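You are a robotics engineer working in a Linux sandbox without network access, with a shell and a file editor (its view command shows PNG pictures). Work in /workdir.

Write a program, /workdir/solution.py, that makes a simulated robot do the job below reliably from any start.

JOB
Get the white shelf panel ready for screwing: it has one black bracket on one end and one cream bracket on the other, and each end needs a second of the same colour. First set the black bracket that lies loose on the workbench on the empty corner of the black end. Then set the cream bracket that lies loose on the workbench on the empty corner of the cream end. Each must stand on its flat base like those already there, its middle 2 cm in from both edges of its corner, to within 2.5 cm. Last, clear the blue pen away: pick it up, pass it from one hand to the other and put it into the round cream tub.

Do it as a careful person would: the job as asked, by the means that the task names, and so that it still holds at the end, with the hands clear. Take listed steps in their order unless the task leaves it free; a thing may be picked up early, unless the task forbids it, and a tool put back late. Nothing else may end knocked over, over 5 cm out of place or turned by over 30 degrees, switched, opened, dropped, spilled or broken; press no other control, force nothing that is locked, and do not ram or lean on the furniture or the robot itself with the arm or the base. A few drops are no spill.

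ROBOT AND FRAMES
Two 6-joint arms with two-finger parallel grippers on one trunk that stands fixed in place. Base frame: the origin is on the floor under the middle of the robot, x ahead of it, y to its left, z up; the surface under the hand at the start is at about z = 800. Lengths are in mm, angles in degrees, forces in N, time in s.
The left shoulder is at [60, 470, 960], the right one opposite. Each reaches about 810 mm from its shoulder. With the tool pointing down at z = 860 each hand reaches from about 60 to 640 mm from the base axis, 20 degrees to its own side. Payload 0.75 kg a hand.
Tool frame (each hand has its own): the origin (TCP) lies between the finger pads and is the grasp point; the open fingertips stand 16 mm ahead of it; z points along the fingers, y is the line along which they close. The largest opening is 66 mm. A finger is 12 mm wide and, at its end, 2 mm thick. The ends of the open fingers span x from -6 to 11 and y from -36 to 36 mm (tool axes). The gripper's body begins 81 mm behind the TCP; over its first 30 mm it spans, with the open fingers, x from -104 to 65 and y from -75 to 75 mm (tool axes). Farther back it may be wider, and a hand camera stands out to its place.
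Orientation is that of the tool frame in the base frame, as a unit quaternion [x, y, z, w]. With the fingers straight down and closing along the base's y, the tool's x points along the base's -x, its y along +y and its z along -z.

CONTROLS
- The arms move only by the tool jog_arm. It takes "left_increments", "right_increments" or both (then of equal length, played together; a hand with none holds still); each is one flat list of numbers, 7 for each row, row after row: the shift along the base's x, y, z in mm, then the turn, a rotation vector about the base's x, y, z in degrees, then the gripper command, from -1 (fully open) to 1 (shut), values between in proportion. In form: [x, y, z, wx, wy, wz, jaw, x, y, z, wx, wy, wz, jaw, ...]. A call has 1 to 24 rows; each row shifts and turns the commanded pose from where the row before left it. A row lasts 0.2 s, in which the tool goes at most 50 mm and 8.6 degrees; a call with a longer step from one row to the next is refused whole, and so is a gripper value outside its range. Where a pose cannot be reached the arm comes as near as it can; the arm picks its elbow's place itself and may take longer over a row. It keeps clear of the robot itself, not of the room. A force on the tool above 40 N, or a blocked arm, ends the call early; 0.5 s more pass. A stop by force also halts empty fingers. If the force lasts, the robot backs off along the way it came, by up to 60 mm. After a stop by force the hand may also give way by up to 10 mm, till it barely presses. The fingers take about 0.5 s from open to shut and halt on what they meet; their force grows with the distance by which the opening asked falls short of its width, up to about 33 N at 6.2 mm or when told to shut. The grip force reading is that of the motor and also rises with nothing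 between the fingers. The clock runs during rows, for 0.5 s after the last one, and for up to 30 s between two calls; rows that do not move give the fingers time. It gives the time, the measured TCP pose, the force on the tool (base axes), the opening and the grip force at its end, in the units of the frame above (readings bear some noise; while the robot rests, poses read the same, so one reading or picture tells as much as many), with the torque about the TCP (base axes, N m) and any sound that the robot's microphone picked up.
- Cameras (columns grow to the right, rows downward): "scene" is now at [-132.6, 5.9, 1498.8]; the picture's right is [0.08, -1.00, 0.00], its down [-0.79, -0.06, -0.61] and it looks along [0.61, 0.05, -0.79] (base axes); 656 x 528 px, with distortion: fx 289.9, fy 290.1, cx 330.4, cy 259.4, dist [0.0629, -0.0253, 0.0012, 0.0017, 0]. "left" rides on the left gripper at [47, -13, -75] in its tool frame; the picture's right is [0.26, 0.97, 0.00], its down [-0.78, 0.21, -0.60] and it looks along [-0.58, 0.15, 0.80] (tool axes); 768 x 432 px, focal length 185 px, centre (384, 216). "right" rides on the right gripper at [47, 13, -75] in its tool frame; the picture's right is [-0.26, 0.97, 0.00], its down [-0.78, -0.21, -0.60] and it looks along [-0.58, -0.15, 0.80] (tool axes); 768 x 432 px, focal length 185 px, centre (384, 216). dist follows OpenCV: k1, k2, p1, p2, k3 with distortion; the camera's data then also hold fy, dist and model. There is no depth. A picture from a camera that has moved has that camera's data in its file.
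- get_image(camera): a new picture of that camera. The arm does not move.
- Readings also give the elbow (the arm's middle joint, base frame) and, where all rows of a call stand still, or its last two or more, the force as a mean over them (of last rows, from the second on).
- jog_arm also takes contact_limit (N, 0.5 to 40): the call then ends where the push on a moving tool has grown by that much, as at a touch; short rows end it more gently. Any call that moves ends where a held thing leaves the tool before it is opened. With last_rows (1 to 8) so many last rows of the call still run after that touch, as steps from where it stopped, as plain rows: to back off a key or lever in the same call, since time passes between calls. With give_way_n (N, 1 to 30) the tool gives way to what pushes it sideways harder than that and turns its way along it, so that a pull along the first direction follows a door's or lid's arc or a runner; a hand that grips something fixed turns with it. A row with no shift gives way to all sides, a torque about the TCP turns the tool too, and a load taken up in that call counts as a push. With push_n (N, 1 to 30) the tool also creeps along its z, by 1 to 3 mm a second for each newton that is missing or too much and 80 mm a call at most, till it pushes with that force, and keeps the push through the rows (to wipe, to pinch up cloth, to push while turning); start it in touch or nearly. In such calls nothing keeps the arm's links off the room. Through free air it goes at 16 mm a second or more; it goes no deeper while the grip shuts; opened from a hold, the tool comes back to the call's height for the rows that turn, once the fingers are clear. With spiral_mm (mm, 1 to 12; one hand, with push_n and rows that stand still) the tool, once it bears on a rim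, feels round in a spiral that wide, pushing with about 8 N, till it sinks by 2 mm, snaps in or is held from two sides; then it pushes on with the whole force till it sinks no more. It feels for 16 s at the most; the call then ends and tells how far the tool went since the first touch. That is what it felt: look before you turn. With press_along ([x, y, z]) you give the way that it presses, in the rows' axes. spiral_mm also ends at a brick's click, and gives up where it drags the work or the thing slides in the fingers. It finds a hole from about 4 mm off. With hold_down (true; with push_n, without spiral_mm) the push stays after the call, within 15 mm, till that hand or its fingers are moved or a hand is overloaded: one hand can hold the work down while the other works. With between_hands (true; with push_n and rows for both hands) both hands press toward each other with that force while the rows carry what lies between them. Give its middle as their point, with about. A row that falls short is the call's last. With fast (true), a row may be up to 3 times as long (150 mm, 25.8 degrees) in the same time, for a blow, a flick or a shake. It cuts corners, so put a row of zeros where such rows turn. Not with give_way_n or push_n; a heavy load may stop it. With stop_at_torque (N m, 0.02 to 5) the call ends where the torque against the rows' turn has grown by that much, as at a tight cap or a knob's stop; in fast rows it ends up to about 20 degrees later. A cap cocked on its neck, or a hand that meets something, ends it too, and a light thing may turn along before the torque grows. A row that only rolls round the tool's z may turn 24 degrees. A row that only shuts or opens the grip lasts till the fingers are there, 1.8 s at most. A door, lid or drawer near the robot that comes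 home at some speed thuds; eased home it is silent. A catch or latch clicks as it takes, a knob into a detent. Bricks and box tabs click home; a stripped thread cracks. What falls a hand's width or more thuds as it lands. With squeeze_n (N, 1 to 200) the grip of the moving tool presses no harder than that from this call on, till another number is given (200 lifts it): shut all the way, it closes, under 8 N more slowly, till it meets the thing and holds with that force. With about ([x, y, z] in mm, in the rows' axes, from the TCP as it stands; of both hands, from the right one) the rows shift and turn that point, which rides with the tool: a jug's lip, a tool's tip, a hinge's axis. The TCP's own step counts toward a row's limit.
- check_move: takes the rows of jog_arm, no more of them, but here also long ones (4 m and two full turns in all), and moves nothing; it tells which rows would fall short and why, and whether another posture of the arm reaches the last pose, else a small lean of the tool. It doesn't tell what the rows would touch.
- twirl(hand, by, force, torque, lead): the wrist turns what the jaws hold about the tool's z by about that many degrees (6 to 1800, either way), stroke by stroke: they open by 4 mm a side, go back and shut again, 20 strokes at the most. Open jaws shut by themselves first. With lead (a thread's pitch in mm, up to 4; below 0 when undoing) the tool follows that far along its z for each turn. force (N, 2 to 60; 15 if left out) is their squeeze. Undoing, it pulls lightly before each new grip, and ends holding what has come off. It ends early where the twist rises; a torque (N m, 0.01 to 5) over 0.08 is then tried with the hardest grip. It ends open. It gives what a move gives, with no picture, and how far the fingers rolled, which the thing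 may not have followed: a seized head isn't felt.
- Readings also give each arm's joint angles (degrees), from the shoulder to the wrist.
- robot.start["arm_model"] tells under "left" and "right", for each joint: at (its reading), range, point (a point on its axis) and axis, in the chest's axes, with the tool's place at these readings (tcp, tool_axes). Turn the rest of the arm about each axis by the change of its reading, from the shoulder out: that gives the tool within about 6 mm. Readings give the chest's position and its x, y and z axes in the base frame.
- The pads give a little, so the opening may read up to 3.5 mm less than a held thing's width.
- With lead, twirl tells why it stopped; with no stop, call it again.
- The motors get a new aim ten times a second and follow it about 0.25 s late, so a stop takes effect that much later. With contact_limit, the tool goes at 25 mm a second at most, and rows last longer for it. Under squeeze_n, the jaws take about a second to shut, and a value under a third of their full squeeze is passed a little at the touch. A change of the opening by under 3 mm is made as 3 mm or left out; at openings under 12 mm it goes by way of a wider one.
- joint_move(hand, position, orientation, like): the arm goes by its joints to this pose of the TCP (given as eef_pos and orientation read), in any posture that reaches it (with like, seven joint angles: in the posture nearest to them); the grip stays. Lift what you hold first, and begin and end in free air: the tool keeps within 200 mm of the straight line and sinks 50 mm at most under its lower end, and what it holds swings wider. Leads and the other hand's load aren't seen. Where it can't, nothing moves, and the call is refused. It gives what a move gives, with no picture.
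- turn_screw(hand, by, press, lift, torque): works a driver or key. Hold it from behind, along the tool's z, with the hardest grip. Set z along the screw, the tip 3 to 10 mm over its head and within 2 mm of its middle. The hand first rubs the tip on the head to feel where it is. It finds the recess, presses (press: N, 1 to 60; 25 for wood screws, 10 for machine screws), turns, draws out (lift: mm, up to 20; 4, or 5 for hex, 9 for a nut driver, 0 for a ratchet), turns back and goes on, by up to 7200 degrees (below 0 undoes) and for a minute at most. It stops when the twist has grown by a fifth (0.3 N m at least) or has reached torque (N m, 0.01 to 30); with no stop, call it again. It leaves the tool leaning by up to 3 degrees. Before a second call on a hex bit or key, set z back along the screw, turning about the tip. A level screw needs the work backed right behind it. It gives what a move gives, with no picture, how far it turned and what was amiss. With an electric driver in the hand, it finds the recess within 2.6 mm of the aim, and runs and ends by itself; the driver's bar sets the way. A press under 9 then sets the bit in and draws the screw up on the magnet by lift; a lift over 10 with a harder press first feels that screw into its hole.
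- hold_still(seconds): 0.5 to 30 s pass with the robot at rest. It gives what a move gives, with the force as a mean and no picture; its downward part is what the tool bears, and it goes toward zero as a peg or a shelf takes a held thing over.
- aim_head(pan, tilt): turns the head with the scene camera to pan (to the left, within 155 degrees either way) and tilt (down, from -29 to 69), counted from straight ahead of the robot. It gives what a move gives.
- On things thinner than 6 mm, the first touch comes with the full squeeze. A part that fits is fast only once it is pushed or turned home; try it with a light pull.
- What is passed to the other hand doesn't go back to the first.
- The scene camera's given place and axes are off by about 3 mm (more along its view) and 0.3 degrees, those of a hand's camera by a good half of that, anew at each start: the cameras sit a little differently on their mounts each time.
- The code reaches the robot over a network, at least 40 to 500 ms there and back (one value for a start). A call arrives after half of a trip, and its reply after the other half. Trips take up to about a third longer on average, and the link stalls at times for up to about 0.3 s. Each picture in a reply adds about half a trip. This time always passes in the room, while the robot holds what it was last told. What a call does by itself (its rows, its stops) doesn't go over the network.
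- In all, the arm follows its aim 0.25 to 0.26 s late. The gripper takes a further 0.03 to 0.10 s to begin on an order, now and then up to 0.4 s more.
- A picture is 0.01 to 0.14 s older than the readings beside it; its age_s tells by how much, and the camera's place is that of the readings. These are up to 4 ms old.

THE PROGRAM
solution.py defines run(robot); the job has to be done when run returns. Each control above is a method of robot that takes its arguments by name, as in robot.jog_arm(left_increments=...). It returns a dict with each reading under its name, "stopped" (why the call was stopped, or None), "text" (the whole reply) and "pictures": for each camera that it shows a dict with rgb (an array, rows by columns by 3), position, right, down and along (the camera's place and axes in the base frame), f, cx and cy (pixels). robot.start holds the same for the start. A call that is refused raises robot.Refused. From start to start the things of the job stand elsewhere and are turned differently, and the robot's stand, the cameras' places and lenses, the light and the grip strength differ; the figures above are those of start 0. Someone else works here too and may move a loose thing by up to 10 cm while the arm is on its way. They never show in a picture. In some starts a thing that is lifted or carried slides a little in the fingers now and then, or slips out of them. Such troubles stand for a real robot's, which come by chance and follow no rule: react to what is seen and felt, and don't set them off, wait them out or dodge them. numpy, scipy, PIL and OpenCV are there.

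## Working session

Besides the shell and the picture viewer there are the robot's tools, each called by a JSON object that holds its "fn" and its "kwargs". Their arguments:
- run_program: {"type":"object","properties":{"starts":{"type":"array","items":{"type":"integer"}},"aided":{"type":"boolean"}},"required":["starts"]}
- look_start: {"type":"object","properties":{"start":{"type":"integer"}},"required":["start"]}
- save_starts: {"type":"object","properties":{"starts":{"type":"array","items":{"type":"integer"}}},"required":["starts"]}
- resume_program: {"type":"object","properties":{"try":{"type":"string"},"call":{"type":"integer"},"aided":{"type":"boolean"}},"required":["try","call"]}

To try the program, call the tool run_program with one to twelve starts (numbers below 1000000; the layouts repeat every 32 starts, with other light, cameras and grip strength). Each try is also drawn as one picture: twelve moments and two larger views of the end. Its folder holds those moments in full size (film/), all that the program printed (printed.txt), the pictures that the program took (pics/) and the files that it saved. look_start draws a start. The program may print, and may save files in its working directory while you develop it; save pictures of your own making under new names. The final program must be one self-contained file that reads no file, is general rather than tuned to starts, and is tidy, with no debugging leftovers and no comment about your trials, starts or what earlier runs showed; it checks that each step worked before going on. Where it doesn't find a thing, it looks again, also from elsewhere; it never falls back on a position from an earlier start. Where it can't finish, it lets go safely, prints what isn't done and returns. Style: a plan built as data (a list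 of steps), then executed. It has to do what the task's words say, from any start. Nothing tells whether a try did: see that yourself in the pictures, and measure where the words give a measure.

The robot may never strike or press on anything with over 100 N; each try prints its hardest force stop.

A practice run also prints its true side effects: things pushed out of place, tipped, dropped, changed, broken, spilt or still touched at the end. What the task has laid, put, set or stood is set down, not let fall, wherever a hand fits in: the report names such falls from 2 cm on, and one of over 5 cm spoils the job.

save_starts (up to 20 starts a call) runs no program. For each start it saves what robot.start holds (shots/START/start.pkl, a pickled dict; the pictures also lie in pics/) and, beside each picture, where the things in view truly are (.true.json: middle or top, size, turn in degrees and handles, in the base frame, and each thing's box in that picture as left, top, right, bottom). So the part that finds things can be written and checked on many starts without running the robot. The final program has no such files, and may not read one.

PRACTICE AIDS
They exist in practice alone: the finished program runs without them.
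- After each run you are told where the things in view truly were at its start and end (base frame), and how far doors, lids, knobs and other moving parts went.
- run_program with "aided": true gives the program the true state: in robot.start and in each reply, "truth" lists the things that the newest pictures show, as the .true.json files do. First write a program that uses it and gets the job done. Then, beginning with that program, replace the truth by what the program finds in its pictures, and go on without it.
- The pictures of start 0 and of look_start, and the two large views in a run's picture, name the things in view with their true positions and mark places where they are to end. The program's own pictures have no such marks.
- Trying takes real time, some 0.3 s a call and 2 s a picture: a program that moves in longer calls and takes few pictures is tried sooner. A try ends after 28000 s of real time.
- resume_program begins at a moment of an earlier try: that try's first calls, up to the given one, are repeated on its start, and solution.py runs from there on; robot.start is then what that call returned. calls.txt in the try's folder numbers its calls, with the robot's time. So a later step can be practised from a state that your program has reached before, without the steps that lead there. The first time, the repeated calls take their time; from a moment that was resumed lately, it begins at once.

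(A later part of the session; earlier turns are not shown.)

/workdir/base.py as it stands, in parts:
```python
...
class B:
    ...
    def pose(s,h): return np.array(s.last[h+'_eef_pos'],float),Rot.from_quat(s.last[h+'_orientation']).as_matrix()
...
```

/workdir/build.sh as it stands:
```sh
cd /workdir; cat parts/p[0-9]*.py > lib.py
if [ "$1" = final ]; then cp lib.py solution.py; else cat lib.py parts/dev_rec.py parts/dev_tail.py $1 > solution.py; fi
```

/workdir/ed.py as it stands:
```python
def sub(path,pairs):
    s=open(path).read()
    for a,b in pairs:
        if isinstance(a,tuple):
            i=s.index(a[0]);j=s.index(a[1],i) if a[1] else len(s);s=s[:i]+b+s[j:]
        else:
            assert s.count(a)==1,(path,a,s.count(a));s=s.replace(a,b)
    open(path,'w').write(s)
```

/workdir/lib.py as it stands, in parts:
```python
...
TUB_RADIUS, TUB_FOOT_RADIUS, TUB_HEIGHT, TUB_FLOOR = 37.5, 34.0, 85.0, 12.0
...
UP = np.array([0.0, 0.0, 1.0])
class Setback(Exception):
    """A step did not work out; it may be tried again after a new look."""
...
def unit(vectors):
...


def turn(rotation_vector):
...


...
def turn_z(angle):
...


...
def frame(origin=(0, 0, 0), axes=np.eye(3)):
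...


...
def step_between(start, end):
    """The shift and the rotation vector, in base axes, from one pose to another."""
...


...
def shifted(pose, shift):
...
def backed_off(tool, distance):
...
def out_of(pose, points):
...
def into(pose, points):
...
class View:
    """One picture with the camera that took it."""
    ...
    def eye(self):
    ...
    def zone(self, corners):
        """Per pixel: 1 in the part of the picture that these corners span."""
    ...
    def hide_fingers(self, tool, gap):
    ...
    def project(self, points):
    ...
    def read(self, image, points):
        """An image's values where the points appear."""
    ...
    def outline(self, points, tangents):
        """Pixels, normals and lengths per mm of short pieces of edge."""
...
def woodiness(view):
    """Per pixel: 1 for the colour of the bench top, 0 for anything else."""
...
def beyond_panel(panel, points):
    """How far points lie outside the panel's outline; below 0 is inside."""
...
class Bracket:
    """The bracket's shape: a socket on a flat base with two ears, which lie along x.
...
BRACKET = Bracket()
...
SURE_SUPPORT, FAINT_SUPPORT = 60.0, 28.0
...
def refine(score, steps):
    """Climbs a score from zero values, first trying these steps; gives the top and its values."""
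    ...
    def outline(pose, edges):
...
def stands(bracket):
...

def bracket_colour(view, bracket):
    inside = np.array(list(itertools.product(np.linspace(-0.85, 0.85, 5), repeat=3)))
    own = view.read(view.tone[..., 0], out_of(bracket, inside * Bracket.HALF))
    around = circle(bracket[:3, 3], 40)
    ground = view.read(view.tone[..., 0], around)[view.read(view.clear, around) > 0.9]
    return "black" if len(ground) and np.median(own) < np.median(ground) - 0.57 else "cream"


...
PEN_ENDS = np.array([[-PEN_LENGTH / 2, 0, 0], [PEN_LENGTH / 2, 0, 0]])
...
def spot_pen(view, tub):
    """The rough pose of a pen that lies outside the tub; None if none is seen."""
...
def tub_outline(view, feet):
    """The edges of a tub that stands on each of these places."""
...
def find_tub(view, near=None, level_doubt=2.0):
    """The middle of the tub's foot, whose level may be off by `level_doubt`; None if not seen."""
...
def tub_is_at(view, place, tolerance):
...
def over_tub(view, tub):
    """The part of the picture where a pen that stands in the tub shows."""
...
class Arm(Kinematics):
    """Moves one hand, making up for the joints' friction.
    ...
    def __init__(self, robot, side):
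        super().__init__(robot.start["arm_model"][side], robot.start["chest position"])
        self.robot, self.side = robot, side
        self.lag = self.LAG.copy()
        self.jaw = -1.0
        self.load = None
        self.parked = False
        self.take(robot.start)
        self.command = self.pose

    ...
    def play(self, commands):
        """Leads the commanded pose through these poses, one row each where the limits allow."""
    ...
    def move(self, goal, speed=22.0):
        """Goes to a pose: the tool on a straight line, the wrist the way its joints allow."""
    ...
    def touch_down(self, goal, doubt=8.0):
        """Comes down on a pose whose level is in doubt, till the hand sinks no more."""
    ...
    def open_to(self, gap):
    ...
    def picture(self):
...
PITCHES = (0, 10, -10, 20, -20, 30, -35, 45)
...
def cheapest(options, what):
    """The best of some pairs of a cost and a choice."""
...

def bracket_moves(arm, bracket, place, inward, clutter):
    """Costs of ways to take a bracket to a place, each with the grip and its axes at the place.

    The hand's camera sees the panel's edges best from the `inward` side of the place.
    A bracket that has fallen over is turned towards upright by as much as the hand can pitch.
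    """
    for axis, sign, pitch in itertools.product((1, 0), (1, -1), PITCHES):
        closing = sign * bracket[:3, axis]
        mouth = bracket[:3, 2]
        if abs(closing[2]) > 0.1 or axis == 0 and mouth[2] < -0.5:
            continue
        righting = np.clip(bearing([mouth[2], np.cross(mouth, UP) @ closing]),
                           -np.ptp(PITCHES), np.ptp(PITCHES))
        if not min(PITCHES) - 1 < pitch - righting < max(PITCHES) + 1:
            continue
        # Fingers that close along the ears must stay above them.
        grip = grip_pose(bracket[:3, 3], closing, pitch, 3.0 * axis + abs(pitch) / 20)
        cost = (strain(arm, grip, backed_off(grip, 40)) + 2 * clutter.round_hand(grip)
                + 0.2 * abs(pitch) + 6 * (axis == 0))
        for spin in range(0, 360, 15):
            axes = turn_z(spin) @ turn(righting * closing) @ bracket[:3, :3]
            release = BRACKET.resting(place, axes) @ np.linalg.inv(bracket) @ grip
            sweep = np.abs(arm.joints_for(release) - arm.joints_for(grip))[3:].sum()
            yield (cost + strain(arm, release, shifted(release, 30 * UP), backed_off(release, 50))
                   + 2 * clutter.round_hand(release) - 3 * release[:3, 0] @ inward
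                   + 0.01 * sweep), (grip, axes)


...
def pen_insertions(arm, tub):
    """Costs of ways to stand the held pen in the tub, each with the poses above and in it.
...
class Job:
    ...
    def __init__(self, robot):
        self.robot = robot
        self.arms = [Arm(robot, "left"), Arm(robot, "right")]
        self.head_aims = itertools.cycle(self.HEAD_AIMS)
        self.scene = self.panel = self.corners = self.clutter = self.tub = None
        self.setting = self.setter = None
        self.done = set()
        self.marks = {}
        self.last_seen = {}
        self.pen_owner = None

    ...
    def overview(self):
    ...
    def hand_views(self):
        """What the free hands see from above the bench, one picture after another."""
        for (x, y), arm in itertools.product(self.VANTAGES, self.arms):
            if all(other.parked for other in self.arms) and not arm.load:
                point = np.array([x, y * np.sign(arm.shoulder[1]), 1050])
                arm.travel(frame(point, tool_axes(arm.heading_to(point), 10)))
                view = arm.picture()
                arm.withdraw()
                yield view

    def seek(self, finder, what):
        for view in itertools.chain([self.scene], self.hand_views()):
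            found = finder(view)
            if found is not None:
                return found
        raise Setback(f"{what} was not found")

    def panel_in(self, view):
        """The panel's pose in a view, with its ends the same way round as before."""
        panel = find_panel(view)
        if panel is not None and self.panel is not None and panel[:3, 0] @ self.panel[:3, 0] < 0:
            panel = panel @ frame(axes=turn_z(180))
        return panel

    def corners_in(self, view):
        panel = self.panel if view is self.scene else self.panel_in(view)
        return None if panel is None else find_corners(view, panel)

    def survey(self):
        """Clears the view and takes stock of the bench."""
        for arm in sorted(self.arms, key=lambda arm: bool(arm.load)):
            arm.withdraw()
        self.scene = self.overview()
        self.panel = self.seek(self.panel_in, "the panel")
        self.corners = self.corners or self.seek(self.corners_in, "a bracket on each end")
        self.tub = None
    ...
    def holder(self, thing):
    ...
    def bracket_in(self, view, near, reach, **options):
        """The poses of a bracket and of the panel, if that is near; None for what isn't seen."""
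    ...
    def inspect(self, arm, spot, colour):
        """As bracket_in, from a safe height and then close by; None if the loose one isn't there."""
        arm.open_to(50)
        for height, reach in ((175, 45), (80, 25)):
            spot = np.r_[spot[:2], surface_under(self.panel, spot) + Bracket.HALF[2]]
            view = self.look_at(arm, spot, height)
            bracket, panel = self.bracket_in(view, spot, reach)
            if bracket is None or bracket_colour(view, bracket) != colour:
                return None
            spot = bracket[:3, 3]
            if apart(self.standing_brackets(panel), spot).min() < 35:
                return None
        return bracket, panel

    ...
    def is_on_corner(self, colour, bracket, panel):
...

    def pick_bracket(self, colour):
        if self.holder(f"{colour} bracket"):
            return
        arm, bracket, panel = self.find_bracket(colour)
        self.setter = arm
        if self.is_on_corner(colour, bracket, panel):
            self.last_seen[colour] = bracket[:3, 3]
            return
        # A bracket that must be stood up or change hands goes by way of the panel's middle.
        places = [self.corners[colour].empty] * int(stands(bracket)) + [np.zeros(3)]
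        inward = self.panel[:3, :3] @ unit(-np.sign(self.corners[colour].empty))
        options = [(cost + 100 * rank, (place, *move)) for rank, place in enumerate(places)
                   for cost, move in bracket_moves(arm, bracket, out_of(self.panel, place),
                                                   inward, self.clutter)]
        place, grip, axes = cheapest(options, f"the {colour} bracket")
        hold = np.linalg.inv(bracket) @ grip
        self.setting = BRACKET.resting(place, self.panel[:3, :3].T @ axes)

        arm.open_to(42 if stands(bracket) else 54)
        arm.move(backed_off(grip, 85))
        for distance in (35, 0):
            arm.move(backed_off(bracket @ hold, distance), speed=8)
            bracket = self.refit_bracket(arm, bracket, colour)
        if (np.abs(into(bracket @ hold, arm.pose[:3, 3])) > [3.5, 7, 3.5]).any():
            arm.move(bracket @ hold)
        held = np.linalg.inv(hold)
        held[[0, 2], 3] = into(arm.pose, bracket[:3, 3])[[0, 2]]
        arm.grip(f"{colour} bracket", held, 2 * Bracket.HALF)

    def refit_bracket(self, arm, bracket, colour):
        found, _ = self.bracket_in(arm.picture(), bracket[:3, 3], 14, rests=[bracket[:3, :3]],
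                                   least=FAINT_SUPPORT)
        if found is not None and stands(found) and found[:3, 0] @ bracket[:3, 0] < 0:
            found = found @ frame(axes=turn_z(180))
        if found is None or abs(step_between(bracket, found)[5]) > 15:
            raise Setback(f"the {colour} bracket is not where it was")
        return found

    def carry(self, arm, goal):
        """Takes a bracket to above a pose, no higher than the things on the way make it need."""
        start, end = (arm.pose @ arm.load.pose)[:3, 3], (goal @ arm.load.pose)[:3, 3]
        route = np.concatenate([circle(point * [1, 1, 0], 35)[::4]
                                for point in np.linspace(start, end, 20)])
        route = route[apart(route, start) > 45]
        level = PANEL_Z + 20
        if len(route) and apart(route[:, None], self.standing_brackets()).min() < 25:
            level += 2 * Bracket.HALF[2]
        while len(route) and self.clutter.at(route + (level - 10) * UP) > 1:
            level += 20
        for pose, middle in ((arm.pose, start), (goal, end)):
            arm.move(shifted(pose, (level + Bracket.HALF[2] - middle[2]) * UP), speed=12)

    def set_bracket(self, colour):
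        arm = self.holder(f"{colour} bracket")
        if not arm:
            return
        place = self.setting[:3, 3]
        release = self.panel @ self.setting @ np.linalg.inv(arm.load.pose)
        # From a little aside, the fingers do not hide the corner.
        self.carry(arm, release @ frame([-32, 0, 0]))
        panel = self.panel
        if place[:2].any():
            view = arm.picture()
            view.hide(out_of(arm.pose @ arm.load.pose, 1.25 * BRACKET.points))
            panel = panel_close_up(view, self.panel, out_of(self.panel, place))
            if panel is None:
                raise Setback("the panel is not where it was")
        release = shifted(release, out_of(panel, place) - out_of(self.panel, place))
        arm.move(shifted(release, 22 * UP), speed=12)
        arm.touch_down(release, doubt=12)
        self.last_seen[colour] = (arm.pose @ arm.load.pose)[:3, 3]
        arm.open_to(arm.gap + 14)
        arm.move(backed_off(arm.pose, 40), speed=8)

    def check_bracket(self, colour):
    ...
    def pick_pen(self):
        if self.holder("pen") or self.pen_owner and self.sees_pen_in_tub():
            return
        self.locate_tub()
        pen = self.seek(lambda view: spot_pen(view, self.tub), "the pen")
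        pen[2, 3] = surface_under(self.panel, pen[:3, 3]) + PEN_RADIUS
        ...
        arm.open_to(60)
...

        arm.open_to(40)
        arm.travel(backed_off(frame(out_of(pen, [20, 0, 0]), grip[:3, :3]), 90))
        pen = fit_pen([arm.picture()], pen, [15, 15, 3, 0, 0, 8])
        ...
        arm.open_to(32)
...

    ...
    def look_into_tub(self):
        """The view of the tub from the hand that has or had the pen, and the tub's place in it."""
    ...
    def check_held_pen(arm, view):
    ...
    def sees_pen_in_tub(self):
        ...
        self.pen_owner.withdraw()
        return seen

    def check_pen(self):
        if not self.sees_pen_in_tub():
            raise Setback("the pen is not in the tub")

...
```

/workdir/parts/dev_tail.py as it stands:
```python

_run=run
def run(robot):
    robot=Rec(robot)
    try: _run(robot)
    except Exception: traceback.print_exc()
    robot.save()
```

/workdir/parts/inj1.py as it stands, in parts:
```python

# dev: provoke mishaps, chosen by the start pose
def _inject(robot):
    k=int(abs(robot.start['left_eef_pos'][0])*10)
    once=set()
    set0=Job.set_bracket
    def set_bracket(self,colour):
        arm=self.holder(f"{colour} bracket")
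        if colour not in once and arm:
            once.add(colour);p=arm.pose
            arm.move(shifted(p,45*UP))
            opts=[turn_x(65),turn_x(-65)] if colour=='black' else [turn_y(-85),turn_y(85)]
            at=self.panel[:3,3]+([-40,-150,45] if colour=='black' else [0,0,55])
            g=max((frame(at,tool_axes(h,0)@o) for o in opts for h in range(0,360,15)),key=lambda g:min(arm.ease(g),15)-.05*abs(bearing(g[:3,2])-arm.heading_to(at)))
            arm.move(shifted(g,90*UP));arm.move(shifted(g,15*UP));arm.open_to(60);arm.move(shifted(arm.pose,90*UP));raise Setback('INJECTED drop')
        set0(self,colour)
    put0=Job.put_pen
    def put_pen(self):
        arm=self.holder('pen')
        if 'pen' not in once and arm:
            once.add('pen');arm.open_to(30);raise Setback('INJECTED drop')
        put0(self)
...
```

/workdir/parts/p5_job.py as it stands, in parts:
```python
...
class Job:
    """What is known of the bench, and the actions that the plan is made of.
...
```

```bash
cd /workdir && cat > t_tub.py <<'E'
import pickle,glob,numpy as np,re,sys
np.set_printoptions(precision=0,suppress=True)
A=[]
for f in sorted(sum([glob.glob('runs/%s/rep.txt'%a) for a in sys.argv[1:]],[])):
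    L=open(f).read().split('\n');k=[i for i,l in enumerate(L) if 'cheapest the tub' in l]
    if not k: continue
    k=k[0];num=lambda l:np.array(re.findall(r'\[([^\]]*)\]',l)[0].split(),float)
    hand=num(L[k-2]);sc=num([l for l in L[:k-2] if 'find_tub' in l][-1])
    log=pickle.load(open(f[:-8]+'/log.pkl','rb'));i0=int(L[k].split()[0])
    pics=[i for i in range(i0+1,len(log)) if log[i][0]=='get_image' and log[i][1]['camera']=='scene'][:2]
    tub=[t for t in log[i0][2]['truth'] if t['name']=='screw tub'][0]['centre']
    pen=[t for t in log[pics[1]][2]['truth'] if t['name']=='ballpoint pen']
    if not pen: continue
    pen=pen[0];y,t=np.radians([pen['yaw'],pen['tilt']]);c=np.array(pen['centre'])
    side=log[i0][1]['camera'];r=log[pics[1]-1][2]
    from scipy.spatial.transform import Rotation as Ro
    z=Ro.from_quat(r[side+'_orientation']).as_matrix()[:,2];h=z[:2]/np.linalg.norm(z[:2])
    mid=c[:2]+h*(c[2]-848)*np.tan(t)
    R=np.array([h,[-h[1],h[0]]]);e=R@(mid-tub[:2]);d=R@(sc-hand)[:2];A.append(np.r_[e,d])
    print(f[5:-8],side[0],'off',e,'with scene',e+d,'hand err',R@(hand-tub)[:2],round(hand[2]-800),'lean',pen['tilt'],'tilt',round(np.degrees(np.arccos(-z[2]))))
A=np.array(A)
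for w in (0,.25,.5,.75,1): print(w,np.round(np.sqrt(((A[:,:2]+w*A[:,2:])**2).mean(0)),1).tolist(),np.round((A[:,:2]+w*A[:,2:]).mean(0),1).tolist(),np.linalg.norm(A[:,:2]+w*A[:,2:],axis=1).max().round())
E
python t_tub.py '009*' '011*' '012*'; sed -n '/^def tub_outline/,$p' parts/p2d_pen.py
```

```text
009_start0 l off [-16.  -5.] with scene [-11.   1.] hand err [-8. -4.] -4 lean 18 tilt 52
009_start3 l off [-27.  -1.] with scene [-15.   8.] hand err [-3. -3.] 4 lean 157 tilt 63
009_start5 l off [5. 4.] with scene [ 6. 10.] hand err [3. 3.] 0 lean 18 tilt 57
009_start7 l off [ 5. 19.] with scene [ 5. 23.] hand err [4. 1.] 7 lean 13 tilt 52
009_start8 l off [-4. -9.] with scene [-4. -0.] hand err [-1. -4.] 4 lean 18 tilt 52
009_start9 l off [ -0. -11.] with scene [-3.  1.] hand err [ 4. -8.] -1 lean 23 tilt 55
011_start12 l off [  9. -17.] with scene [10.  4.] hand err [  8. -18.] 2 lean 22 tilt 60
011_start13 l off [-5. 16.] with scene [ 1. 20.] hand err [-3.  3.] -4 lean 17 tilt 59
011_start14 l off [-18. -13.] with scene [ -5. -17.] hand err [-13.   4.] -2 lean 18 tilt 48
011_start15 l off [ 8. -3.] with scene [-4.  3.] hand err [11. -1.] 4 lean 19 tilt 60
011_start16 l off [16.  5.] with scene [15. 22.] hand err [  5. -12.] 9 lean 15 tilt 56
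011_start17 l off [ 5. 17.] with scene [ 8. 24.] hand err [ 4. -4.] 4 lean 20 tilt 60
011_start19 l off [-2. -4.] with scene [ 5. -0.] hand err [-1. -2.] -1 lean 18 tilt 56
011_start9 l off [  5. -10.] with scene [-0.  1.] hand err [ 2. -5.] 4 lean 19 tilt 56
012_start32 l off [-19.  -9.] with scene [ -3. -10.] hand err [-8.  3.] -5 lean 17 tilt 51
012_start33 l off [-9. -3.] with scene [-7.  5.] hand err [-6. -3.] -2 lean 16 tilt 52
012_start34 l off [ 3. 10.] with scene [ 1. 13.] hand err [ 6. -1.] 4 lean 22 tilt 60
012_start35 l off [-18.   3.] with scene [-10.  11.] hand err [ 1. -3.] -2 lean 157 tilt 64
012_start36 l off [8. 8.] with scene [10. 12.] hand err [ 3. -4.] 6 lean 20 tilt 59
012_start37 l off [ 4. 12.] with scene [-1.  7.] hand err [2. 0.] 0 lean 16 tilt 56
012_start38 l off [2. 3.] with scene [ 6. 12.] hand err [ 1. -0.] 2 lean 19 tilt 56
012_start39 l off [ 2. 11.] with scene [-6. 19.] hand err [3. 3.] 7 lean 21 tilt 56
012_start40 l off [ -9. -11.] with scene [-13.   3.] hand err [ 6. -5.] 1 lean 165 tilt 52
012_start42 l off [-6.  3.] with scene [-10.  12.] hand err [-3.  1.] 1 lean 23 tilt 60
012_start46 l off [-29. -15.] with scene [-15. -18.] hand err [-14.   4.] -4 lean 20 tilt 52
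0 [12.0, 10.3] [-3.5, -0.0] 33.0
0.25 [10.8, 10.2] [-3.0, 1.6] 30.0
0.5 [9.7, 10.7] [-2.6, 3.3] 28.0
0.75 [8.8, 11.6] [-2.1, 5.0] 25.0
1 [8.2, 12.8] [-1.7, 6.7] 26.0
def tub_outline(view, feet):
    """The edges of a tub that stands on each of these places."""
    feet = np.reshape(feet, (-1, 1, 3))
    near = unit((view.eye - feet) * [1, 1, 0])
    aside = np.cross(UP, near)
    points, tangents = [], []
    for radius, height, half_arc in ((TUB_RADIUS, TUB_HEIGHT, 175), (TUB_FOOT_RADIUS, 0, 70),
                                     (TUB_RADIUS - 3, TUB_HEIGHT, 175)):
        angles = np.radians(np.arange(-half_arc, half_arc + 1, 10))[:, None]
        points.append(feet + height * UP
                      + radius * (np.cos(angles) * near + np.sin(angles) * aside))
        tangents.append(radius * np.radians(10) * (np.cos(angles) * aside - np.sin(angles) * near))
    lead = TUB_RADIUS / np.linalg.norm((view.eye - feet)[..., :2], axis=-1, keepdims=True)
    for side in (-1, 1):
        outward = unit(side * aside + lead * near)
        wall = (TUB_RADIUS - TUB_FOOT_RADIUS) * outward + TUB_HEIGHT * UP
        points.append(feet + TUB_FOOT_RADIUS * outward + np.arange(0.05, 1, 0.1)[:, None] * wall)
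        tangents.append(np.repeat(wall / 10, 10, 1))
    return view.outline(np.concatenate(points, 1), np.concatenate(tangents, 1))


def tub_support(view, feet):
    pixels, normals, lengths = tub_outline(view, feet)
    seen = (lengths * sample(view.clear, pixels)).sum(-1)
    return view.edge_support(pixels, normals, lengths) / np.maximum(seen, lengths.sum(-1) / 2)


def find_tub(view, near=None, level_doubt=2.0):
    """The middle of the tub's foot, whose level may be off by `level_doubt`; None if not seen."""
    grid = bench_grid(BENCH_Z)
    plain = (1 - woodiness(view)) * (np.ptp(view.tone, axis=2) < 0.45) * view.clear
    body = np.mean([view.read(plain, grid + [0, across, height])
                    for across in (-22, 0, 22) for height in (15, 45, 80)], 0)
    feet = grid[body > 0.45 if near is None else apart(grid, near) < 45]
    if not len(feet):
        return None
    support = np.concatenate([tub_support(view, batch)
                              for batch in np.array_split(feet, len(feet) // 3000 + 1)])
    rough = feet[support.argmax()]
    ways = np.array([[1, 0, 0], [0, 1, 0], unit(rough + TUB_HEIGHT * UP - view.eye)])

    def score(values):
        return 100 * tub_support(view, rough + values @ ways)[0] - (values[2] / level_doubt) ** 2

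    support, values = refine(score, [2, 2, level_doubt])
    return rough + values @ ways if support > (23 if near is None else 16) else None


def tub_is_at(view, place, tolerance):
    tub = find_tub(view, place, level_doubt=4.0)
    return tub is not None and apart(tub, place) < tolerance


def over_tub(view, tub):
    """The part of the picture where a pen that stands in the tub shows."""
    return view.zone(np.concatenate([circle(tub + TUB_HEIGHT * UP, TUB_RADIUS),
                                     circle(tub + PEN_LENGTH * UP, 1.7 * TUB_RADIUS)]))


def shows_pen_in_tub(view, tub):
    return (blueness(view) * over_tub(view, tub) > 0.2).sum() > 25
```

```bash
cd /workdir && cat > t_tub2.py <<'E'
import pickle,glob,numpy as np,re,sys
from lib import *
o=[]
for f in sorted(sum([glob.glob('runs/%s/rep.txt'%a) for a in sys.argv[1:]],[])):
    L=open(f).read().split('\n');k=[i for i,l in enumerate(L) if 'cheapest the tub' in l]
    if not k: continue
    log=pickle.load(open(f[:-8]+'/log.pkl','rb'));i0=int(L[k[0]].split()[0])
    i=[i for i in range(i0+1,len(log)) if log[i][0]=='get_image'][0]
    v=View(log[i][2]['pictures']['scene']);tub=[t for t in log[i0][2]['truth'] if t['name']=='screw tub'][0]['centre']
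    x,y=v.project(np.array(tub)+[0,0,80]).astype(int)
    o.append(cv2.resize(v.rgb[y-40:y+40,x-35:x+35,::-1].astype(np.uint8),None,fx=2,fy=2,interpolation=cv2.INTER_CUBIC))
    if log[i+1][0]=='get_image': print(f,i+1)
while len(o)%9:o.append(o[0]*0)
cv2.imwrite('tmp/a.png',np.vstack([np.hstack(o[k:k+9]) for k in range(0,len(o),9)]))
E
python t_tub2.py '009*' '011*' '012*'
```

```text
(no output)
```

View /workdir/tmp/a.png

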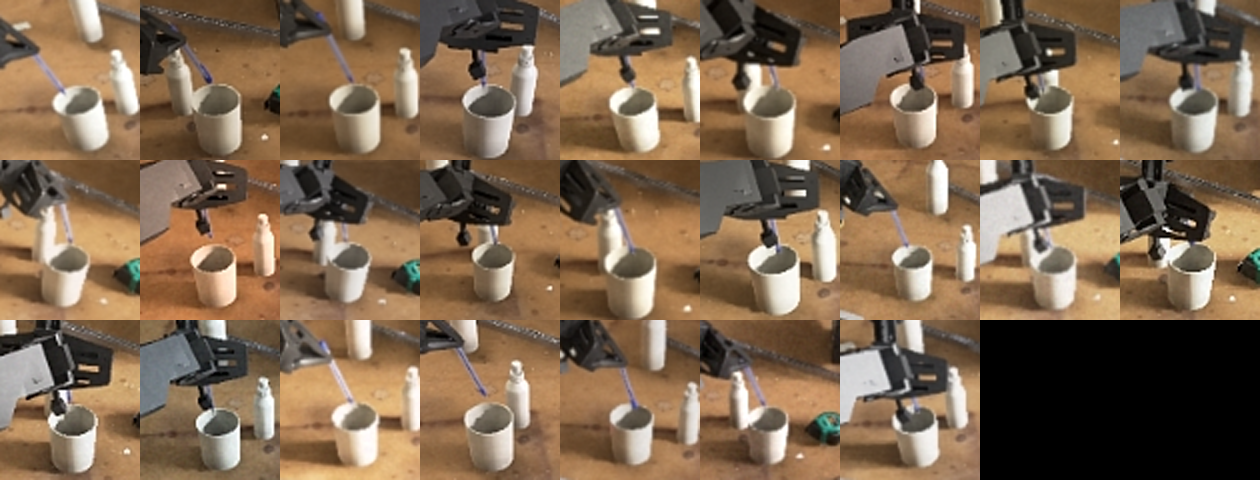

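```bash
cd /workdir && python - <<'E'
from ed import sub
sub('parts/p2d_pen.py',[('''def tub_outline(view, feet):
    """The edges of a tub that stands on each of these places."""''','''def tub_outline(view, feet, lean=np.eye(3)):
    """The edges of a tub that stands on each of these places, turned by `lean` about its mouth."""'''),
("    return view.outline(np.concatenate(points, 1), np.concatenate(tangents, 1))","""    mouths = feet + TUB_HEIGHT * UP
    return view.outline(mouths + (np.concatenate(points, 1) - mouths) @ lean.T,
                        np.concatenate(tangents, 1) @ lean.T)"""),
("""def tub_support(view, feet):
    pixels, normals, lengths = tub_outline(view, feet)""","""def tub_support(view, feet, lean=np.eye(3)):
    pixels, normals, lengths = tub_outline(view, feet, lean)""")])
E
sh build.sh; cat > t_tub3.py <<'E'
import pickle,glob,numpy as np,re,sys,os
from lib import *
np.set_printoptions(precision=0,suppress=True)
def data():
  D=[]
  for f in sorted(sum([glob.glob('runs/%s/rep.txt'%a) for a in ('009*','011*','012*')],[])):
    L=open(f).read().split('\n');k=[i for i,l in enumerate(L) if 'cheapest the tub' in l]
    if not k: continue
    k=k[0];num=lambda l:np.array(re.findall(r'\[([^\]]*)\]',l)[0].split(),float)
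    hand=num(L[k-2]);sc=num([l for l in L[:k-2] if 'find_tub' in l][-1])
    log=pickle.load(open(f[:-8]+'/log.pkl','rb'));i0=int(L[k].split()[0])
    i1=[i for i in range(i0+1,len(log)) if log[i][0]=='get_image' and log[i][1]['camera']=='scene'][0]
    tub=np.array([t for t in log[i0][2]['truth'] if t['name']=='screw tub'][0]['centre'])
    pen=[t for t in log[i1][2]['truth'] if t['name']=='ballpoint pen']
    if not pen: continue
    P=lambda q:frame(q['left_eef_pos'],Rotation.from_quat(q['left_orientation']).as_matrix())
    D.append((f[5:-8],log[i0][2]['pictures']['left'],P(log[i0-1][2]),P(log[i1-1][2]),hand,sc,tub,pen[0]))
  return D
if not os.path.exists('tmp/tubd.pkl'): pickle.dump(data(),open('tmp/tubd.pkl','wb'))
def close_up(view,tub):
    ways=np.eye(3);ways[2]=unit(tub+TUB_HEIGHT*UP-view.eye)
    best=[]
    for depth,a,b in itertools.product((-15,0,15),(-3,3),(-3,3)):
        v0=np.array([0,0,depth,a,b])
        def score(v):
            v=v+v0
            return 100*tub_support(view,tub+v[:3]@ways,turn([v[3],v[4],0]))[0]-((v[2:]/[20,5,5])**2).sum()
        s,v=refine(score,[2,2,8,2,2]);best.append((s,v+v0))
    s,v=max(best,key=lambda x:x[0]);return s,tub+v[:3]@ways,v
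A=[]
for name,pic,look,above,hand,sc,tub,pen in pickle.load(open('tmp/tubd.pkl','rb')):
    v=View(pic);v.hide_fingers(look,10)
    s,new,val=close_up(v,hand)
    h=unit(above[:2,2]);y,t=np.radians([pen['yaw'],pen['tilt']]);t=min(t,np.pi-t)
    tip=np.array(pen['centre'])+63*np.r_[h*np.sin(t),-np.cos(t)]
    R=np.array([[*h,0],[-h[1],h[0],0],UP]);e=R@(tip-tub-[0,0,72]);d=R@(new-hand);A.append(np.r_[e,e+d])
    print(name,e,e+d,'sup',round(100*tub_support(v,hand)[0]),round(s),val[2:])
A=np.array(A);print(np.sqrt((A**2).mean(0)),A.mean(0),np.abs(A).max(0))
E
python t_tub3.py
```

```text
009_start0 [-15.  -3.  -9.] [-14.  -0. -13.] sup 29 33 [ 5. -1.  2.]
009_start3 [-4.  3.  6.] [-5.  3.  8.] sup 27 27 [-2.  0.  1.]
009_start5 [ 3.  6. -3.] [-1.  4.  2.] sup 31 34 [-7. -0. -2.]
009_start7 [-1. 12. -6.] [  1.   9. -10.] sup 28 39 [ 6.  1. -4.]
009_start8 [-5. -8. -1.] [-4. -8. -2.] sup 38 40 [ 2. -2. -1.]
009_start9 [  6. -11.  -7.] [ 2. -8. -3.] sup 31 35 [-6. -3. -0.]
011_start12 [  9. -16.  -1.] [  8. -15.  -1.] sup 32 35 [-0. -1. -2.]
011_start13 [-8. 13. -9.] [ -5.  11. -13.] sup 22 35 [ 5.  3. -3.]
011_start14 [-12.  -8.   0.] [-10.  -7.  -0.] sup 32 42 [ 1. -3.  3.]
011_start15 [ 4.  3. -2.] [ 4.  3. -1.] sup 30 34 [-2. -3. -0.]
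011_start16 [12.  3.  2.] [11.  4.  5.] sup 32 35 [-4. -3. -3.]
011_start17 [ 2. 15. -7.] [-0. 15. -2.] sup 24 25 [-7. -1. -3.]
011_start19 [ 2. -2. -7.] [-2. -2. -3.] sup 31 33 [-6. -1. -1.]
011_start9 [  2.  -6. -10.] [-1. -6. -7.] sup 33 35 [-5. -1.  1.]
012_start32 [-15.  -9.  -7.] [-14.  -8.  -8.] sup 38 42 [ 1. -1.  1.]
012_start33 [-9. -1. -6.] [-8. -1. -7.] sup 40 41 [ 1. -1.  0.]
012_start34 [ 2.  8. -9.] [  3.   7. -10.] sup 25 31 [ 1.  1. -2.]
012_start35 [-1. -0. -0.] [-1. -0. -1.] sup 33 33 [ 1.  1. -0.]
012_start36 [ 7.  6. -1.] [4. 8. 2.] sup 28 34 [-5. -2. -2.]
012_start37 [ 1.  9. -7.] [ 0.  9. -6.] sup 31 34 [-2. -0. -2.]
012_start38 [-1.  4. -7.] [-1.  3. -6.] sup 27 29 [-1. -1. -1.]
012_start39 [ 1. 11.  8.] [ 2. 10.  7.] sup 24 31 [ 1.  2. -3.]
012_start40 [ 3. -8. -2.] [-1. -8.  2.] sup 37 39 [-5. -2. -0.]
012_start42 [-5.  8.  0.] [-0.  7. -3.] sup 28 35 [ 4.  1. -3.]
012_start46 [-22. -11.   4.] [-21. -10.   4.] sup 34 41 [ 0. -2.  3.]
[8. 8. 6. 7. 8. 6.] [-2.  1. -3. -2.  1. -3.] [22. 16. 10. 21. 15. 13.]
```

```bash
cd /workdir && python - <<'E'
from ed import sub
sub('parts/p2d_pen.py',[('''def tub_outline(view, feet, lean=np.eye(3)):
    """The edges of a tub that stands on each of these places, turned by `lean` about its mouth."""''','''def tub_outline(view, feet):
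    """The edges of a tub that stands on each of these places."""'''),
("""    mouths = feet + TUB_HEIGHT * UP
    return view.outline(mouths + (np.concatenate(points, 1) - mouths) @ lean.T,
                        np.concatenate(tangents, 1) @ lean.T)""","    return view.outline(np.concatenate(points, 1), np.concatenate(tangents, 1))"),
("""def tub_support(view, feet, lean=np.eye(3)):
    pixels, normals, lengths = tub_outline(view, feet, lean)""","""def tub_support(view, feet):
    pixels, normals, lengths = tub_outline(view, feet)""")])
import pickle
log=pickle.load(open('runs/012_start18/log.pkl','rb'))
for i in (38,53,54,55,56,57,59,60,61,62): r=log[i][2];print(i,r['time_s'],r['right_grasp_force'],[l for l in r['text'].split('\n') if 'sound' in l.lower() or 'thud' in l or 'heard' in l])
print([t for t in log[42][2]['truth'] if 'bracket' in t['name']][0])
E
sh build.sh; cat lib.py parts/dev_rec.py > solution.py; cat parts/dev_rec.py parts/dev_tail.py; sed -n 52,56p runs/012_start18/calls.txt | cut -c1-100
```

```text
38 60.5 33.7 []
53 80.9 33.6 []
54 82.4 0.2 []
55 84.4 0.1 []
56 85.8 0.1 []
57 87.2 0.0 []
59 90.1 0.0 []
60 91.8 0.0 []
61 94.0 0.0 []
62 96.1 0.1 []
{'name': 'shelf bracket', 'centre': [517.0, -272.0, 841.0], 'size': [41.0, 19.0, 19.0], 'yaw': 108.0, 'tilt': 3, 'foot_top_z': [831.0, 851.0]}

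import pickle, traceback
class Rec:
    """dev only: records every call"""
    def __init__(s,robot): s._r=robot; s.start=robot.start; s.Refused=robot.Refused; s.log=[('start',{},robot.start)]
    def note(s,kind,**kw): s.log.append(('note',kind,kw))
    def __getattr__(s,n):
        f=getattr(s._r,n)
        def g(**kw):
            try: r=f(**kw)
            except s.Refused as e: s.log.append((n,kw,str(e))); raise
            s.log.append((n,kw,r)); return r
        return g
    def save(s): pickle.dump(s.log,open('log.pkl','wb'))

_run=run
def run(robot):
    robot=Rec(robot)
    try: _run(robot)
    except Exception: traceback.print_exc()
    robot.save()
52 80.1 s jog_arm
53 80.9 s jog_arm
54 82.4 s jog_arm
55 84.4 s jog_arm
56 85.8 s jog_arm
```

```bash
cd /workdir && cat lib.py > solution.py && cat >> solution.py <<'E'

def run(robot):
    import pickle
    robot.start.setdefault("arm_model", MODEL)
    a=Arm(robot,'right');a.jaw=1-2*32.4/66
    def show(w):
        r=robot.get_image(camera='right');t=min((t for t in r['truth'] if 'bracket' in t['name']),key=lambda t:np.linalg.norm(t['centre']-a.pose[:3,3]))
        print(w,a.gap,a.pose[:3,3].round(),t['centre'],t['yaw'],t['tilt'])
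    def rel(d): a.play([shifted(a.command,np.array(d,float))]*2)
    show('open');robot.hold_still(seconds=3);a.open_to(44);show('wider')
    a.open_to(0);show('shut');a.open_to(32);show('reopened')
    rel([0,0,-14]);a.open_to(44);show('pressed+wider');rel([0,0,50]);show('up')
E
python - <<'E'
import pickle
m=pickle.load(open('/workdir/runs/012_start18/log.pkl','rb'))[0][2]['arm_model']
open('/workdir/solution.py','a').write('MODEL='+repr(m)+'\n')
E
```

```text
(no output)
```

{"fn": "resume_program", "kwargs": {"try": "012_start18", "call": 54, "aided": true}}

```text
start 18: the program ran to its end; ended at 97 s after 13 calls; force stops 0; side effects: none; picture: runs/013_start18/film.png
truly, at the start (base frame, mm): shelf bracket middle [428.0, -360.0, 809.0], turned -161.0 degrees; shelf panel face top [432.0, -93.0, 810.0], turned -45.0 degrees; shelf bracket middle [503.0, 40.0, 809.0], turned -90.0 degrees; ballpoint pen middle [374.0, -227.0, 804.0], turned 95.0 degrees; screw tub middle [706.0, 129.0, 843.0], turned 169.0 degrees; shelf bracket middle [292.0, -9.0, 819.0], turned -90.0 degrees; shelf panel middle [432.0, -93.0, 805.0], turned -45.0 degrees; shelf bracket middle [579.0, -179.0, 819.0], turned -135.0 degrees; crumpled paper wipe middle [485.0, 308.0, 812.0], its own corners [[469.0, 355.0, 808.0], [452.0, 250.0, 805.0], [525.0, 261.0, 813.0], [500.0, 368.0, 815.0]], 67% lying open
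truly, at the end (base frame, mm): shelf bracket middle [509.0, -235.0, 819.0], turned 107.0 degrees; shelf panel face top [433.0, -93.0, 810.0], turned -45.0 degrees; shelf bracket middle [503.0, 40.0, 809.0], turned -90.0 degrees; ballpoint pen middle [374.0, -227.0, 804.0], turned 95.0 degrees; screw tub middle [706.0, 129.0, 843.0], turned 169.0 degrees; shelf bracket middle [580.0, -179.0, 819.0], turned -135.0 degrees; shelf panel middle [433.0, -93.0, 805.0], turned -45.0 degrees; wrist loop middle [719.0, -216.0, 803.0]; tape measure middle [721.0, -144.0, 818.0], turned 50.0 degrees; shelf bracket middle [293.0, -9.0, 819.0], turned -90.0 degrees; screw box middle [414.0, 480.0, 828.0], turned -66.0 degrees; long drawer board middle [669.0, -540.0, 815.0], turned -7.0 degrees; long drawer board middle [665.0, -542.0, 805.0], turned -7.0 degrees; long drawer board middle [680.0, -546.0, 835.0], turned -6.0 degrees; long drawer board middle [677.0, -549.0, 855.0], turned -6.0 degrees; long drawer board middle [680.0, -549.0, 825.0], turned -6.0 degrees
truly, parts that move: pincers handle turns from 0 (shut) to 30 (open) degrees: -0 at the start, -0 to -0 on the way, -0 at the end
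open 32.4 [ 508. -237.  829.] [501.0, -238.0, 820.0] 107.0 3
wider 44.3 [ 508. -237.  829.] [496.0, -239.0, 820.0] 107.0 3
shut 18.4 [ 509. -237.  829.] [508.0, -236.0, 820.0] 107.0 1
reopened 32.4 [ 509. -237.  829.] [508.0, -236.0, 819.0] 107.0 0
pressed+wider 44.0 [ 510. -236.  827.] [509.0, -235.0, 819.0] 107.0 0
up 44.0 [ 502. -240.  847.] [509.0, -235.0, 819.0] 107.0 0
```

```bash
cd /workdir && python - <<'E'
from ed import sub
sub('parts/p2c_bracket.py',[("def bracket_colour(view, bracket):",'''def crowding(view, bracket, axis):
    """How far something other than bare bench is in the way of fingers closing along an axis."""
    own = view.zone(out_of(bracket, 1.15 * BRACKET.points))
    taken = (1 - woodiness(view)) * (1 - own) * view.clear
    closing = bracket[:3, axis]
    room = np.array([way * closing + across * np.cross(UP, closing) - 3 * UP
                     for way in range(12, 25, 2) for across in (-7, 0, 7)])
    return max(view.read(taken, bracket[:3, 3] + side * room).mean() for side in (-1, 1))


def bracket_colour(view, bracket):''')])
sub('parts/p4_grips.py',[("def bracket_moves(arm, bracket, place, inward, clutter):","def bracket_moves(arm, bracket, axis, place, inward, clutter):"),
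("""
    The hand's camera sees""","""
    The fingers close along the bracket's `axis`; along its x they must stay above the ears.
    The hand's camera sees"""),
("""    for axis, sign, pitch in itertools.product((1, 0), (1, -1), PITCHES):
        closing = sign * bracket[:3, axis]
        mouth = bracket[:3, 2]
        if abs(closing[2]) > 0.1 or axis == 0 and mouth[2] < -0.5:
            continue
""","""    mouth = bracket[:3, 2]
    if abs(bracket[2, axis]) > 0.1 or axis == 0 and mouth[2] < -0.5:
        return
    for sign, pitch in itertools.product((1, -1), PITCHES):
        closing = sign * bracket[:3, axis]
"""),
("        # Fingers that close along the ears must stay above them.\n",""),
("0.2 * abs(pitch) + 6 * (axis == 0))","0.2 * abs(pitch) + 6 * (axis == 0))")])
sub('parts/p5_job.py',[("self.setting = self.setter = None","self.setting = self.setter = self.missed_axis = None"),
('''        """As bracket_in, from a safe height and then close by; None if the loose one isn't there."""''','''        """A close view of the loose bracket and what bracket_in finds there; None if no such."""'''),
("""                return None
        return bracket, panel

    def find_bracket""","""                return None
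        return view, bracket, panel

    def find_bracket"""),
(("    def pick_bracket(self, colour):","        hold = np.linalg.inv(bracket) @ grip"),'''    def choose_grip(self, colour, arm, view, bracket):
        """Where on the panel the bracket goes, the axis to close along, the grip and the end axes.

        A bracket that must be stood up or change hands goes by way of the panel's middle.
        """
        corner = self.corners[colour].empty
        places = [corner] * int(stands(bracket)) + [np.zeros(3)]
        inward = self.panel[:3, :3] @ unit(-np.sign(corner))
        on_bench = beyond_panel(self.panel, bracket[:3, 3]) > 0
        options = []
        for (rank, place), axis in itertools.product(enumerate(places), (0, 1)):
            extra = (100 * rank + 20 * on_bench * crowding(view, bracket, axis)
                     + 12 * (axis == self.missed_axis))
            moves = bracket_moves(arm, bracket, axis, out_of(self.panel, place), inward,
                                  self.clutter)
            options += [(cost + extra, (place, axis, *move)) for cost, move in moves]
        return cheapest(options, f"the {colour} bracket")

    def pick_bracket(self, colour):
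        if self.holder(f"{colour} bracket"):
            return
        arm, view, bracket, panel = self.find_bracket(colour)
        self.setter = arm
        if self.is_on_corner(colour, bracket, panel):
            self.last_seen[colour] = bracket[:3, 3]
            return
        place, axis, grip, axes = self.choose_grip(colour, arm, view, bracket)
'''),
('''        arm.grip(f"{colour} bracket", held, 2 * Bracket.HALF)
''','''        self.missed_axis = axis
        arm.grip(f"{colour} bracket", held, 2 * Bracket.HALF)
        self.missed_axis = None
'''),
("""        arm.open_to(arm.gap + 14)
        arm.move(backed_off(arm.pose, 40), speed=8)
""",'''        self.release_bracket(arm)

    def release_bracket(self, arm):
        """Opens the hand; where the bracket clings to a finger, shuts and opens it once more."""
        bracket, opening = arm.pose @ arm.load.pose, arm.gap + 16
        arm.open_to(opening)
        for _ in range(3):
            found = self.bracket_again(arm, bracket)
            if found is None or abs(into(arm.pose, found[:3, 3])[1]) < 5:
                break
            arm.open_to(0)
            arm.open_to(opening)
        arm.move(backed_off(arm.pose, 40), speed=8)
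'''),
(("    def refit_bracket(self, arm, bracket, colour):","    def carry("),'''    def bracket_again(self, arm, bracket):
        """The pose of a bracket in a new picture; None unless it lies much as it did."""
        found, _ = self.bracket_in(arm.picture(), bracket[:3, 3], 14, rests=[bracket[:3, :3]],
                                   least=FAINT_SUPPORT)
        if found is None:
            return None
        if stands(found) and found[:3, 0] @ bracket[:3, 0] < 0:
            found = found @ frame(axes=turn_z(180))
        return found if abs(step_between(bracket, found)[5]) < 15 else None

'''),
("""            bracket = self.refit_bracket(arm, bracket, colour)
""","""            bracket = self.bracket_again(arm, bracket)
            if bracket is None:
                raise Setback(f"the {colour} bracket is not where it was")
"""),
(("        view = arm.picture()\n        tub = find_tub(view, self.tub, level_doubt=8.0)","        arm.open_to(40)\n        arm.move(shifted(arm.pose, 70"),'''        view = arm.picture()
        return view, self.tub_in(view, self.tub)

    @staticmethod
    def tub_in(view, near):
        tub = find_tub(view, near, level_doubt=8.0)
        if tub is None:
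            raise Setback("the tub is not where it was")
        return tub

    def put_pen(self):
        arm = self.holder("pen")
        if not arm:
            return
        view, tub = self.look_into_tub()
        self.check_held_pen(arm, view)
        above, inside = cheapest(pen_insertions(arm, tub), "the tub")
        # From just short of the tub its whole rim shows, and little way is left to go wrong.
        arm.move(shifted(above, -35 * unit(above[:3, 2] * [1, 1, 0])), speed=14)
        view = arm.picture()
        nib = out_of(above @ arm.load.pose, PEN_ENDS[1])
        self.check_held_pen(arm, view)
        miss = self.tub_in(view, tub) - tub + nib - out_of(above @ arm.load.pose, PEN_ENDS[1])
        arm.move(shifted(above, miss), speed=10)
        arm.touch_down(shifted(inside, miss), doubt=14)
        view = self.overview()
        if find_tub(view, self.tub) is None and find_tub(view) is not None:
            raise Setback("the tub was moved")
'''),
("""        if not self.sees_pen_in_tub():
            raise""","""        if not self.sees_pen_in_tub():
            raise"""),
("""        return seen

""","""        return seen and spot_pen(self.overview(), self.tub) is None

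""")])
sub('parts/p2d_pen.py',[(("def tub_is_at(","def over_tub("),"")])
E
cat ed.py; sh build.sh; python -m pyflakes lib.py 2>&1 | head; grep -n "hold = np.linalg.inv(bracket)\|def carry\|def over_tub\|shifted(arm.pose, 70" lib.py
cat > t_nopen.py <<'E'
import pickle,glob,numpy as np
import lib;from lib import *
from spy import spy
import sys
out=[]
for f in sorted(glob.glob('runs/01[12]*/log.pkl')):
    log=pickle.load(open(f,'rb'));S=[r for n,k,r in log if n=='get_image' and k['camera']=='scene']
    o=[]
    for r in (S[0],S[-1]):
        tub=[t for t in r['truth'] if t['name']=='screw tub']
        if not tub: continue
        L={}
        def prof(fr,ev,a):
            if ev=='return' and fr.f_code is spot_pen.__code__: L.update(fr.f_locals)
        sys.setprofile(prof);spot_pen(View(r['pictures']['scene']),np.array(tub[0]['centre'])-[0,0,43]);sys.setprofile(None);o.append(round(float(L['score']),2))
    out.append(o)
print(out)
E
python t_nopen.py
```

```text
def sub(path,pairs):
    s=open(path).read()
    for a,b in pairs:
        if isinstance(a,tuple):
            i=s.index(a[0]);j=s.index(a[1],i) if a[1] else len(s);s=s[:i]+b+s[j:]
        else:
            assert s.count(a)==1,(path,a,s.count(a));s=s.replace(a,b)
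    open(path,'w').write(s)
python3.13: No module named pyflakes
705:def over_tub(view, tub):
1215:        hold = np.linalg.inv(bracket) @ grip
1243:    def carry(self, arm, goal):
1423:        arm.move(shifted(arm.pose, 70 * UP), speed=10)
[[0.51, 0.03], [0.41, 0.03], [0.7, 0.12], [0.36, 0.09], [0.25, 0.0], [0.56, 0.14], [0.49, 0.52], [0.35, 0.02], [0.51, 0.02], [0.53, 0.59], [0.58, 0.05], [0.52, 0.09], [0.37, 0.13], [0.42, 0.07], [0.59, 0.13], [0.76, 0.19], [0.34, 0.14], [0.62, 0.1], [0.54, 0.07], [0.63, 0.12], [0.67, 0.16]]
```

```bash
cd /workdir && python - <<'E'
from ed import sub
sub('parts/p5_job.py',[("        return seen and spot_pen(self.overview(), self.tub) is None\n","        return seen\n")])
import pickle
modes={41:'axis0',43:'blindpen',44:'blindbracket',45:'giveup_put',47:'giveup_set',48:'blindpanel'}
key={round(pickle.load(open(f'shots/{s}/start.pkl','rb'))['pictures']['scene']['f'],3):m for s,m in modes.items()}
print(key)
open('parts/inj2.py','w').write('''

# dev: provoke mishaps, chosen by the start
def _inject(robot):
    mode=%r.get(round(robot.start['pictures']['scene']['f'],3));G=globals()
    if mode: print('MODE '+mode)
    scene=lambda v:v.rgb.shape[0]>500
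    def blind(name,none):
        f=G[name];G[name]=lambda v,*a,**k:none if scene(v) else f(v,*a,**k)
    def stop(*a): raise Setback('INJECTED')
    if mode=='axis0': G['crowding']=lambda v,b,axis:axis
    if mode=='blindpen': blind('spot_pen',None);blind('find_tub',None)
    if mode=='blindbracket': blind('spot_brackets',[])
    if mode=='blindpanel': blind('find_corners',None)
    if mode=='giveup_put': G['pen_insertions']=stop;G['TRIES']=2
    if mode=='giveup_set': Job.carry=stop;G['TRIES']=2
_run2=run
def run(robot):
    _inject(robot);_run2(robot)
'''%key)
E
sh build.sh parts/inj2.py && python -c "import solution"
```

```text
{287.3: 'axis0', 277.5: 'blindpen', 265.8: 'blindbracket', 287.0: 'giveup_put', 300.2: 'giveup_set', 318.2: 'blindpanel'}
```

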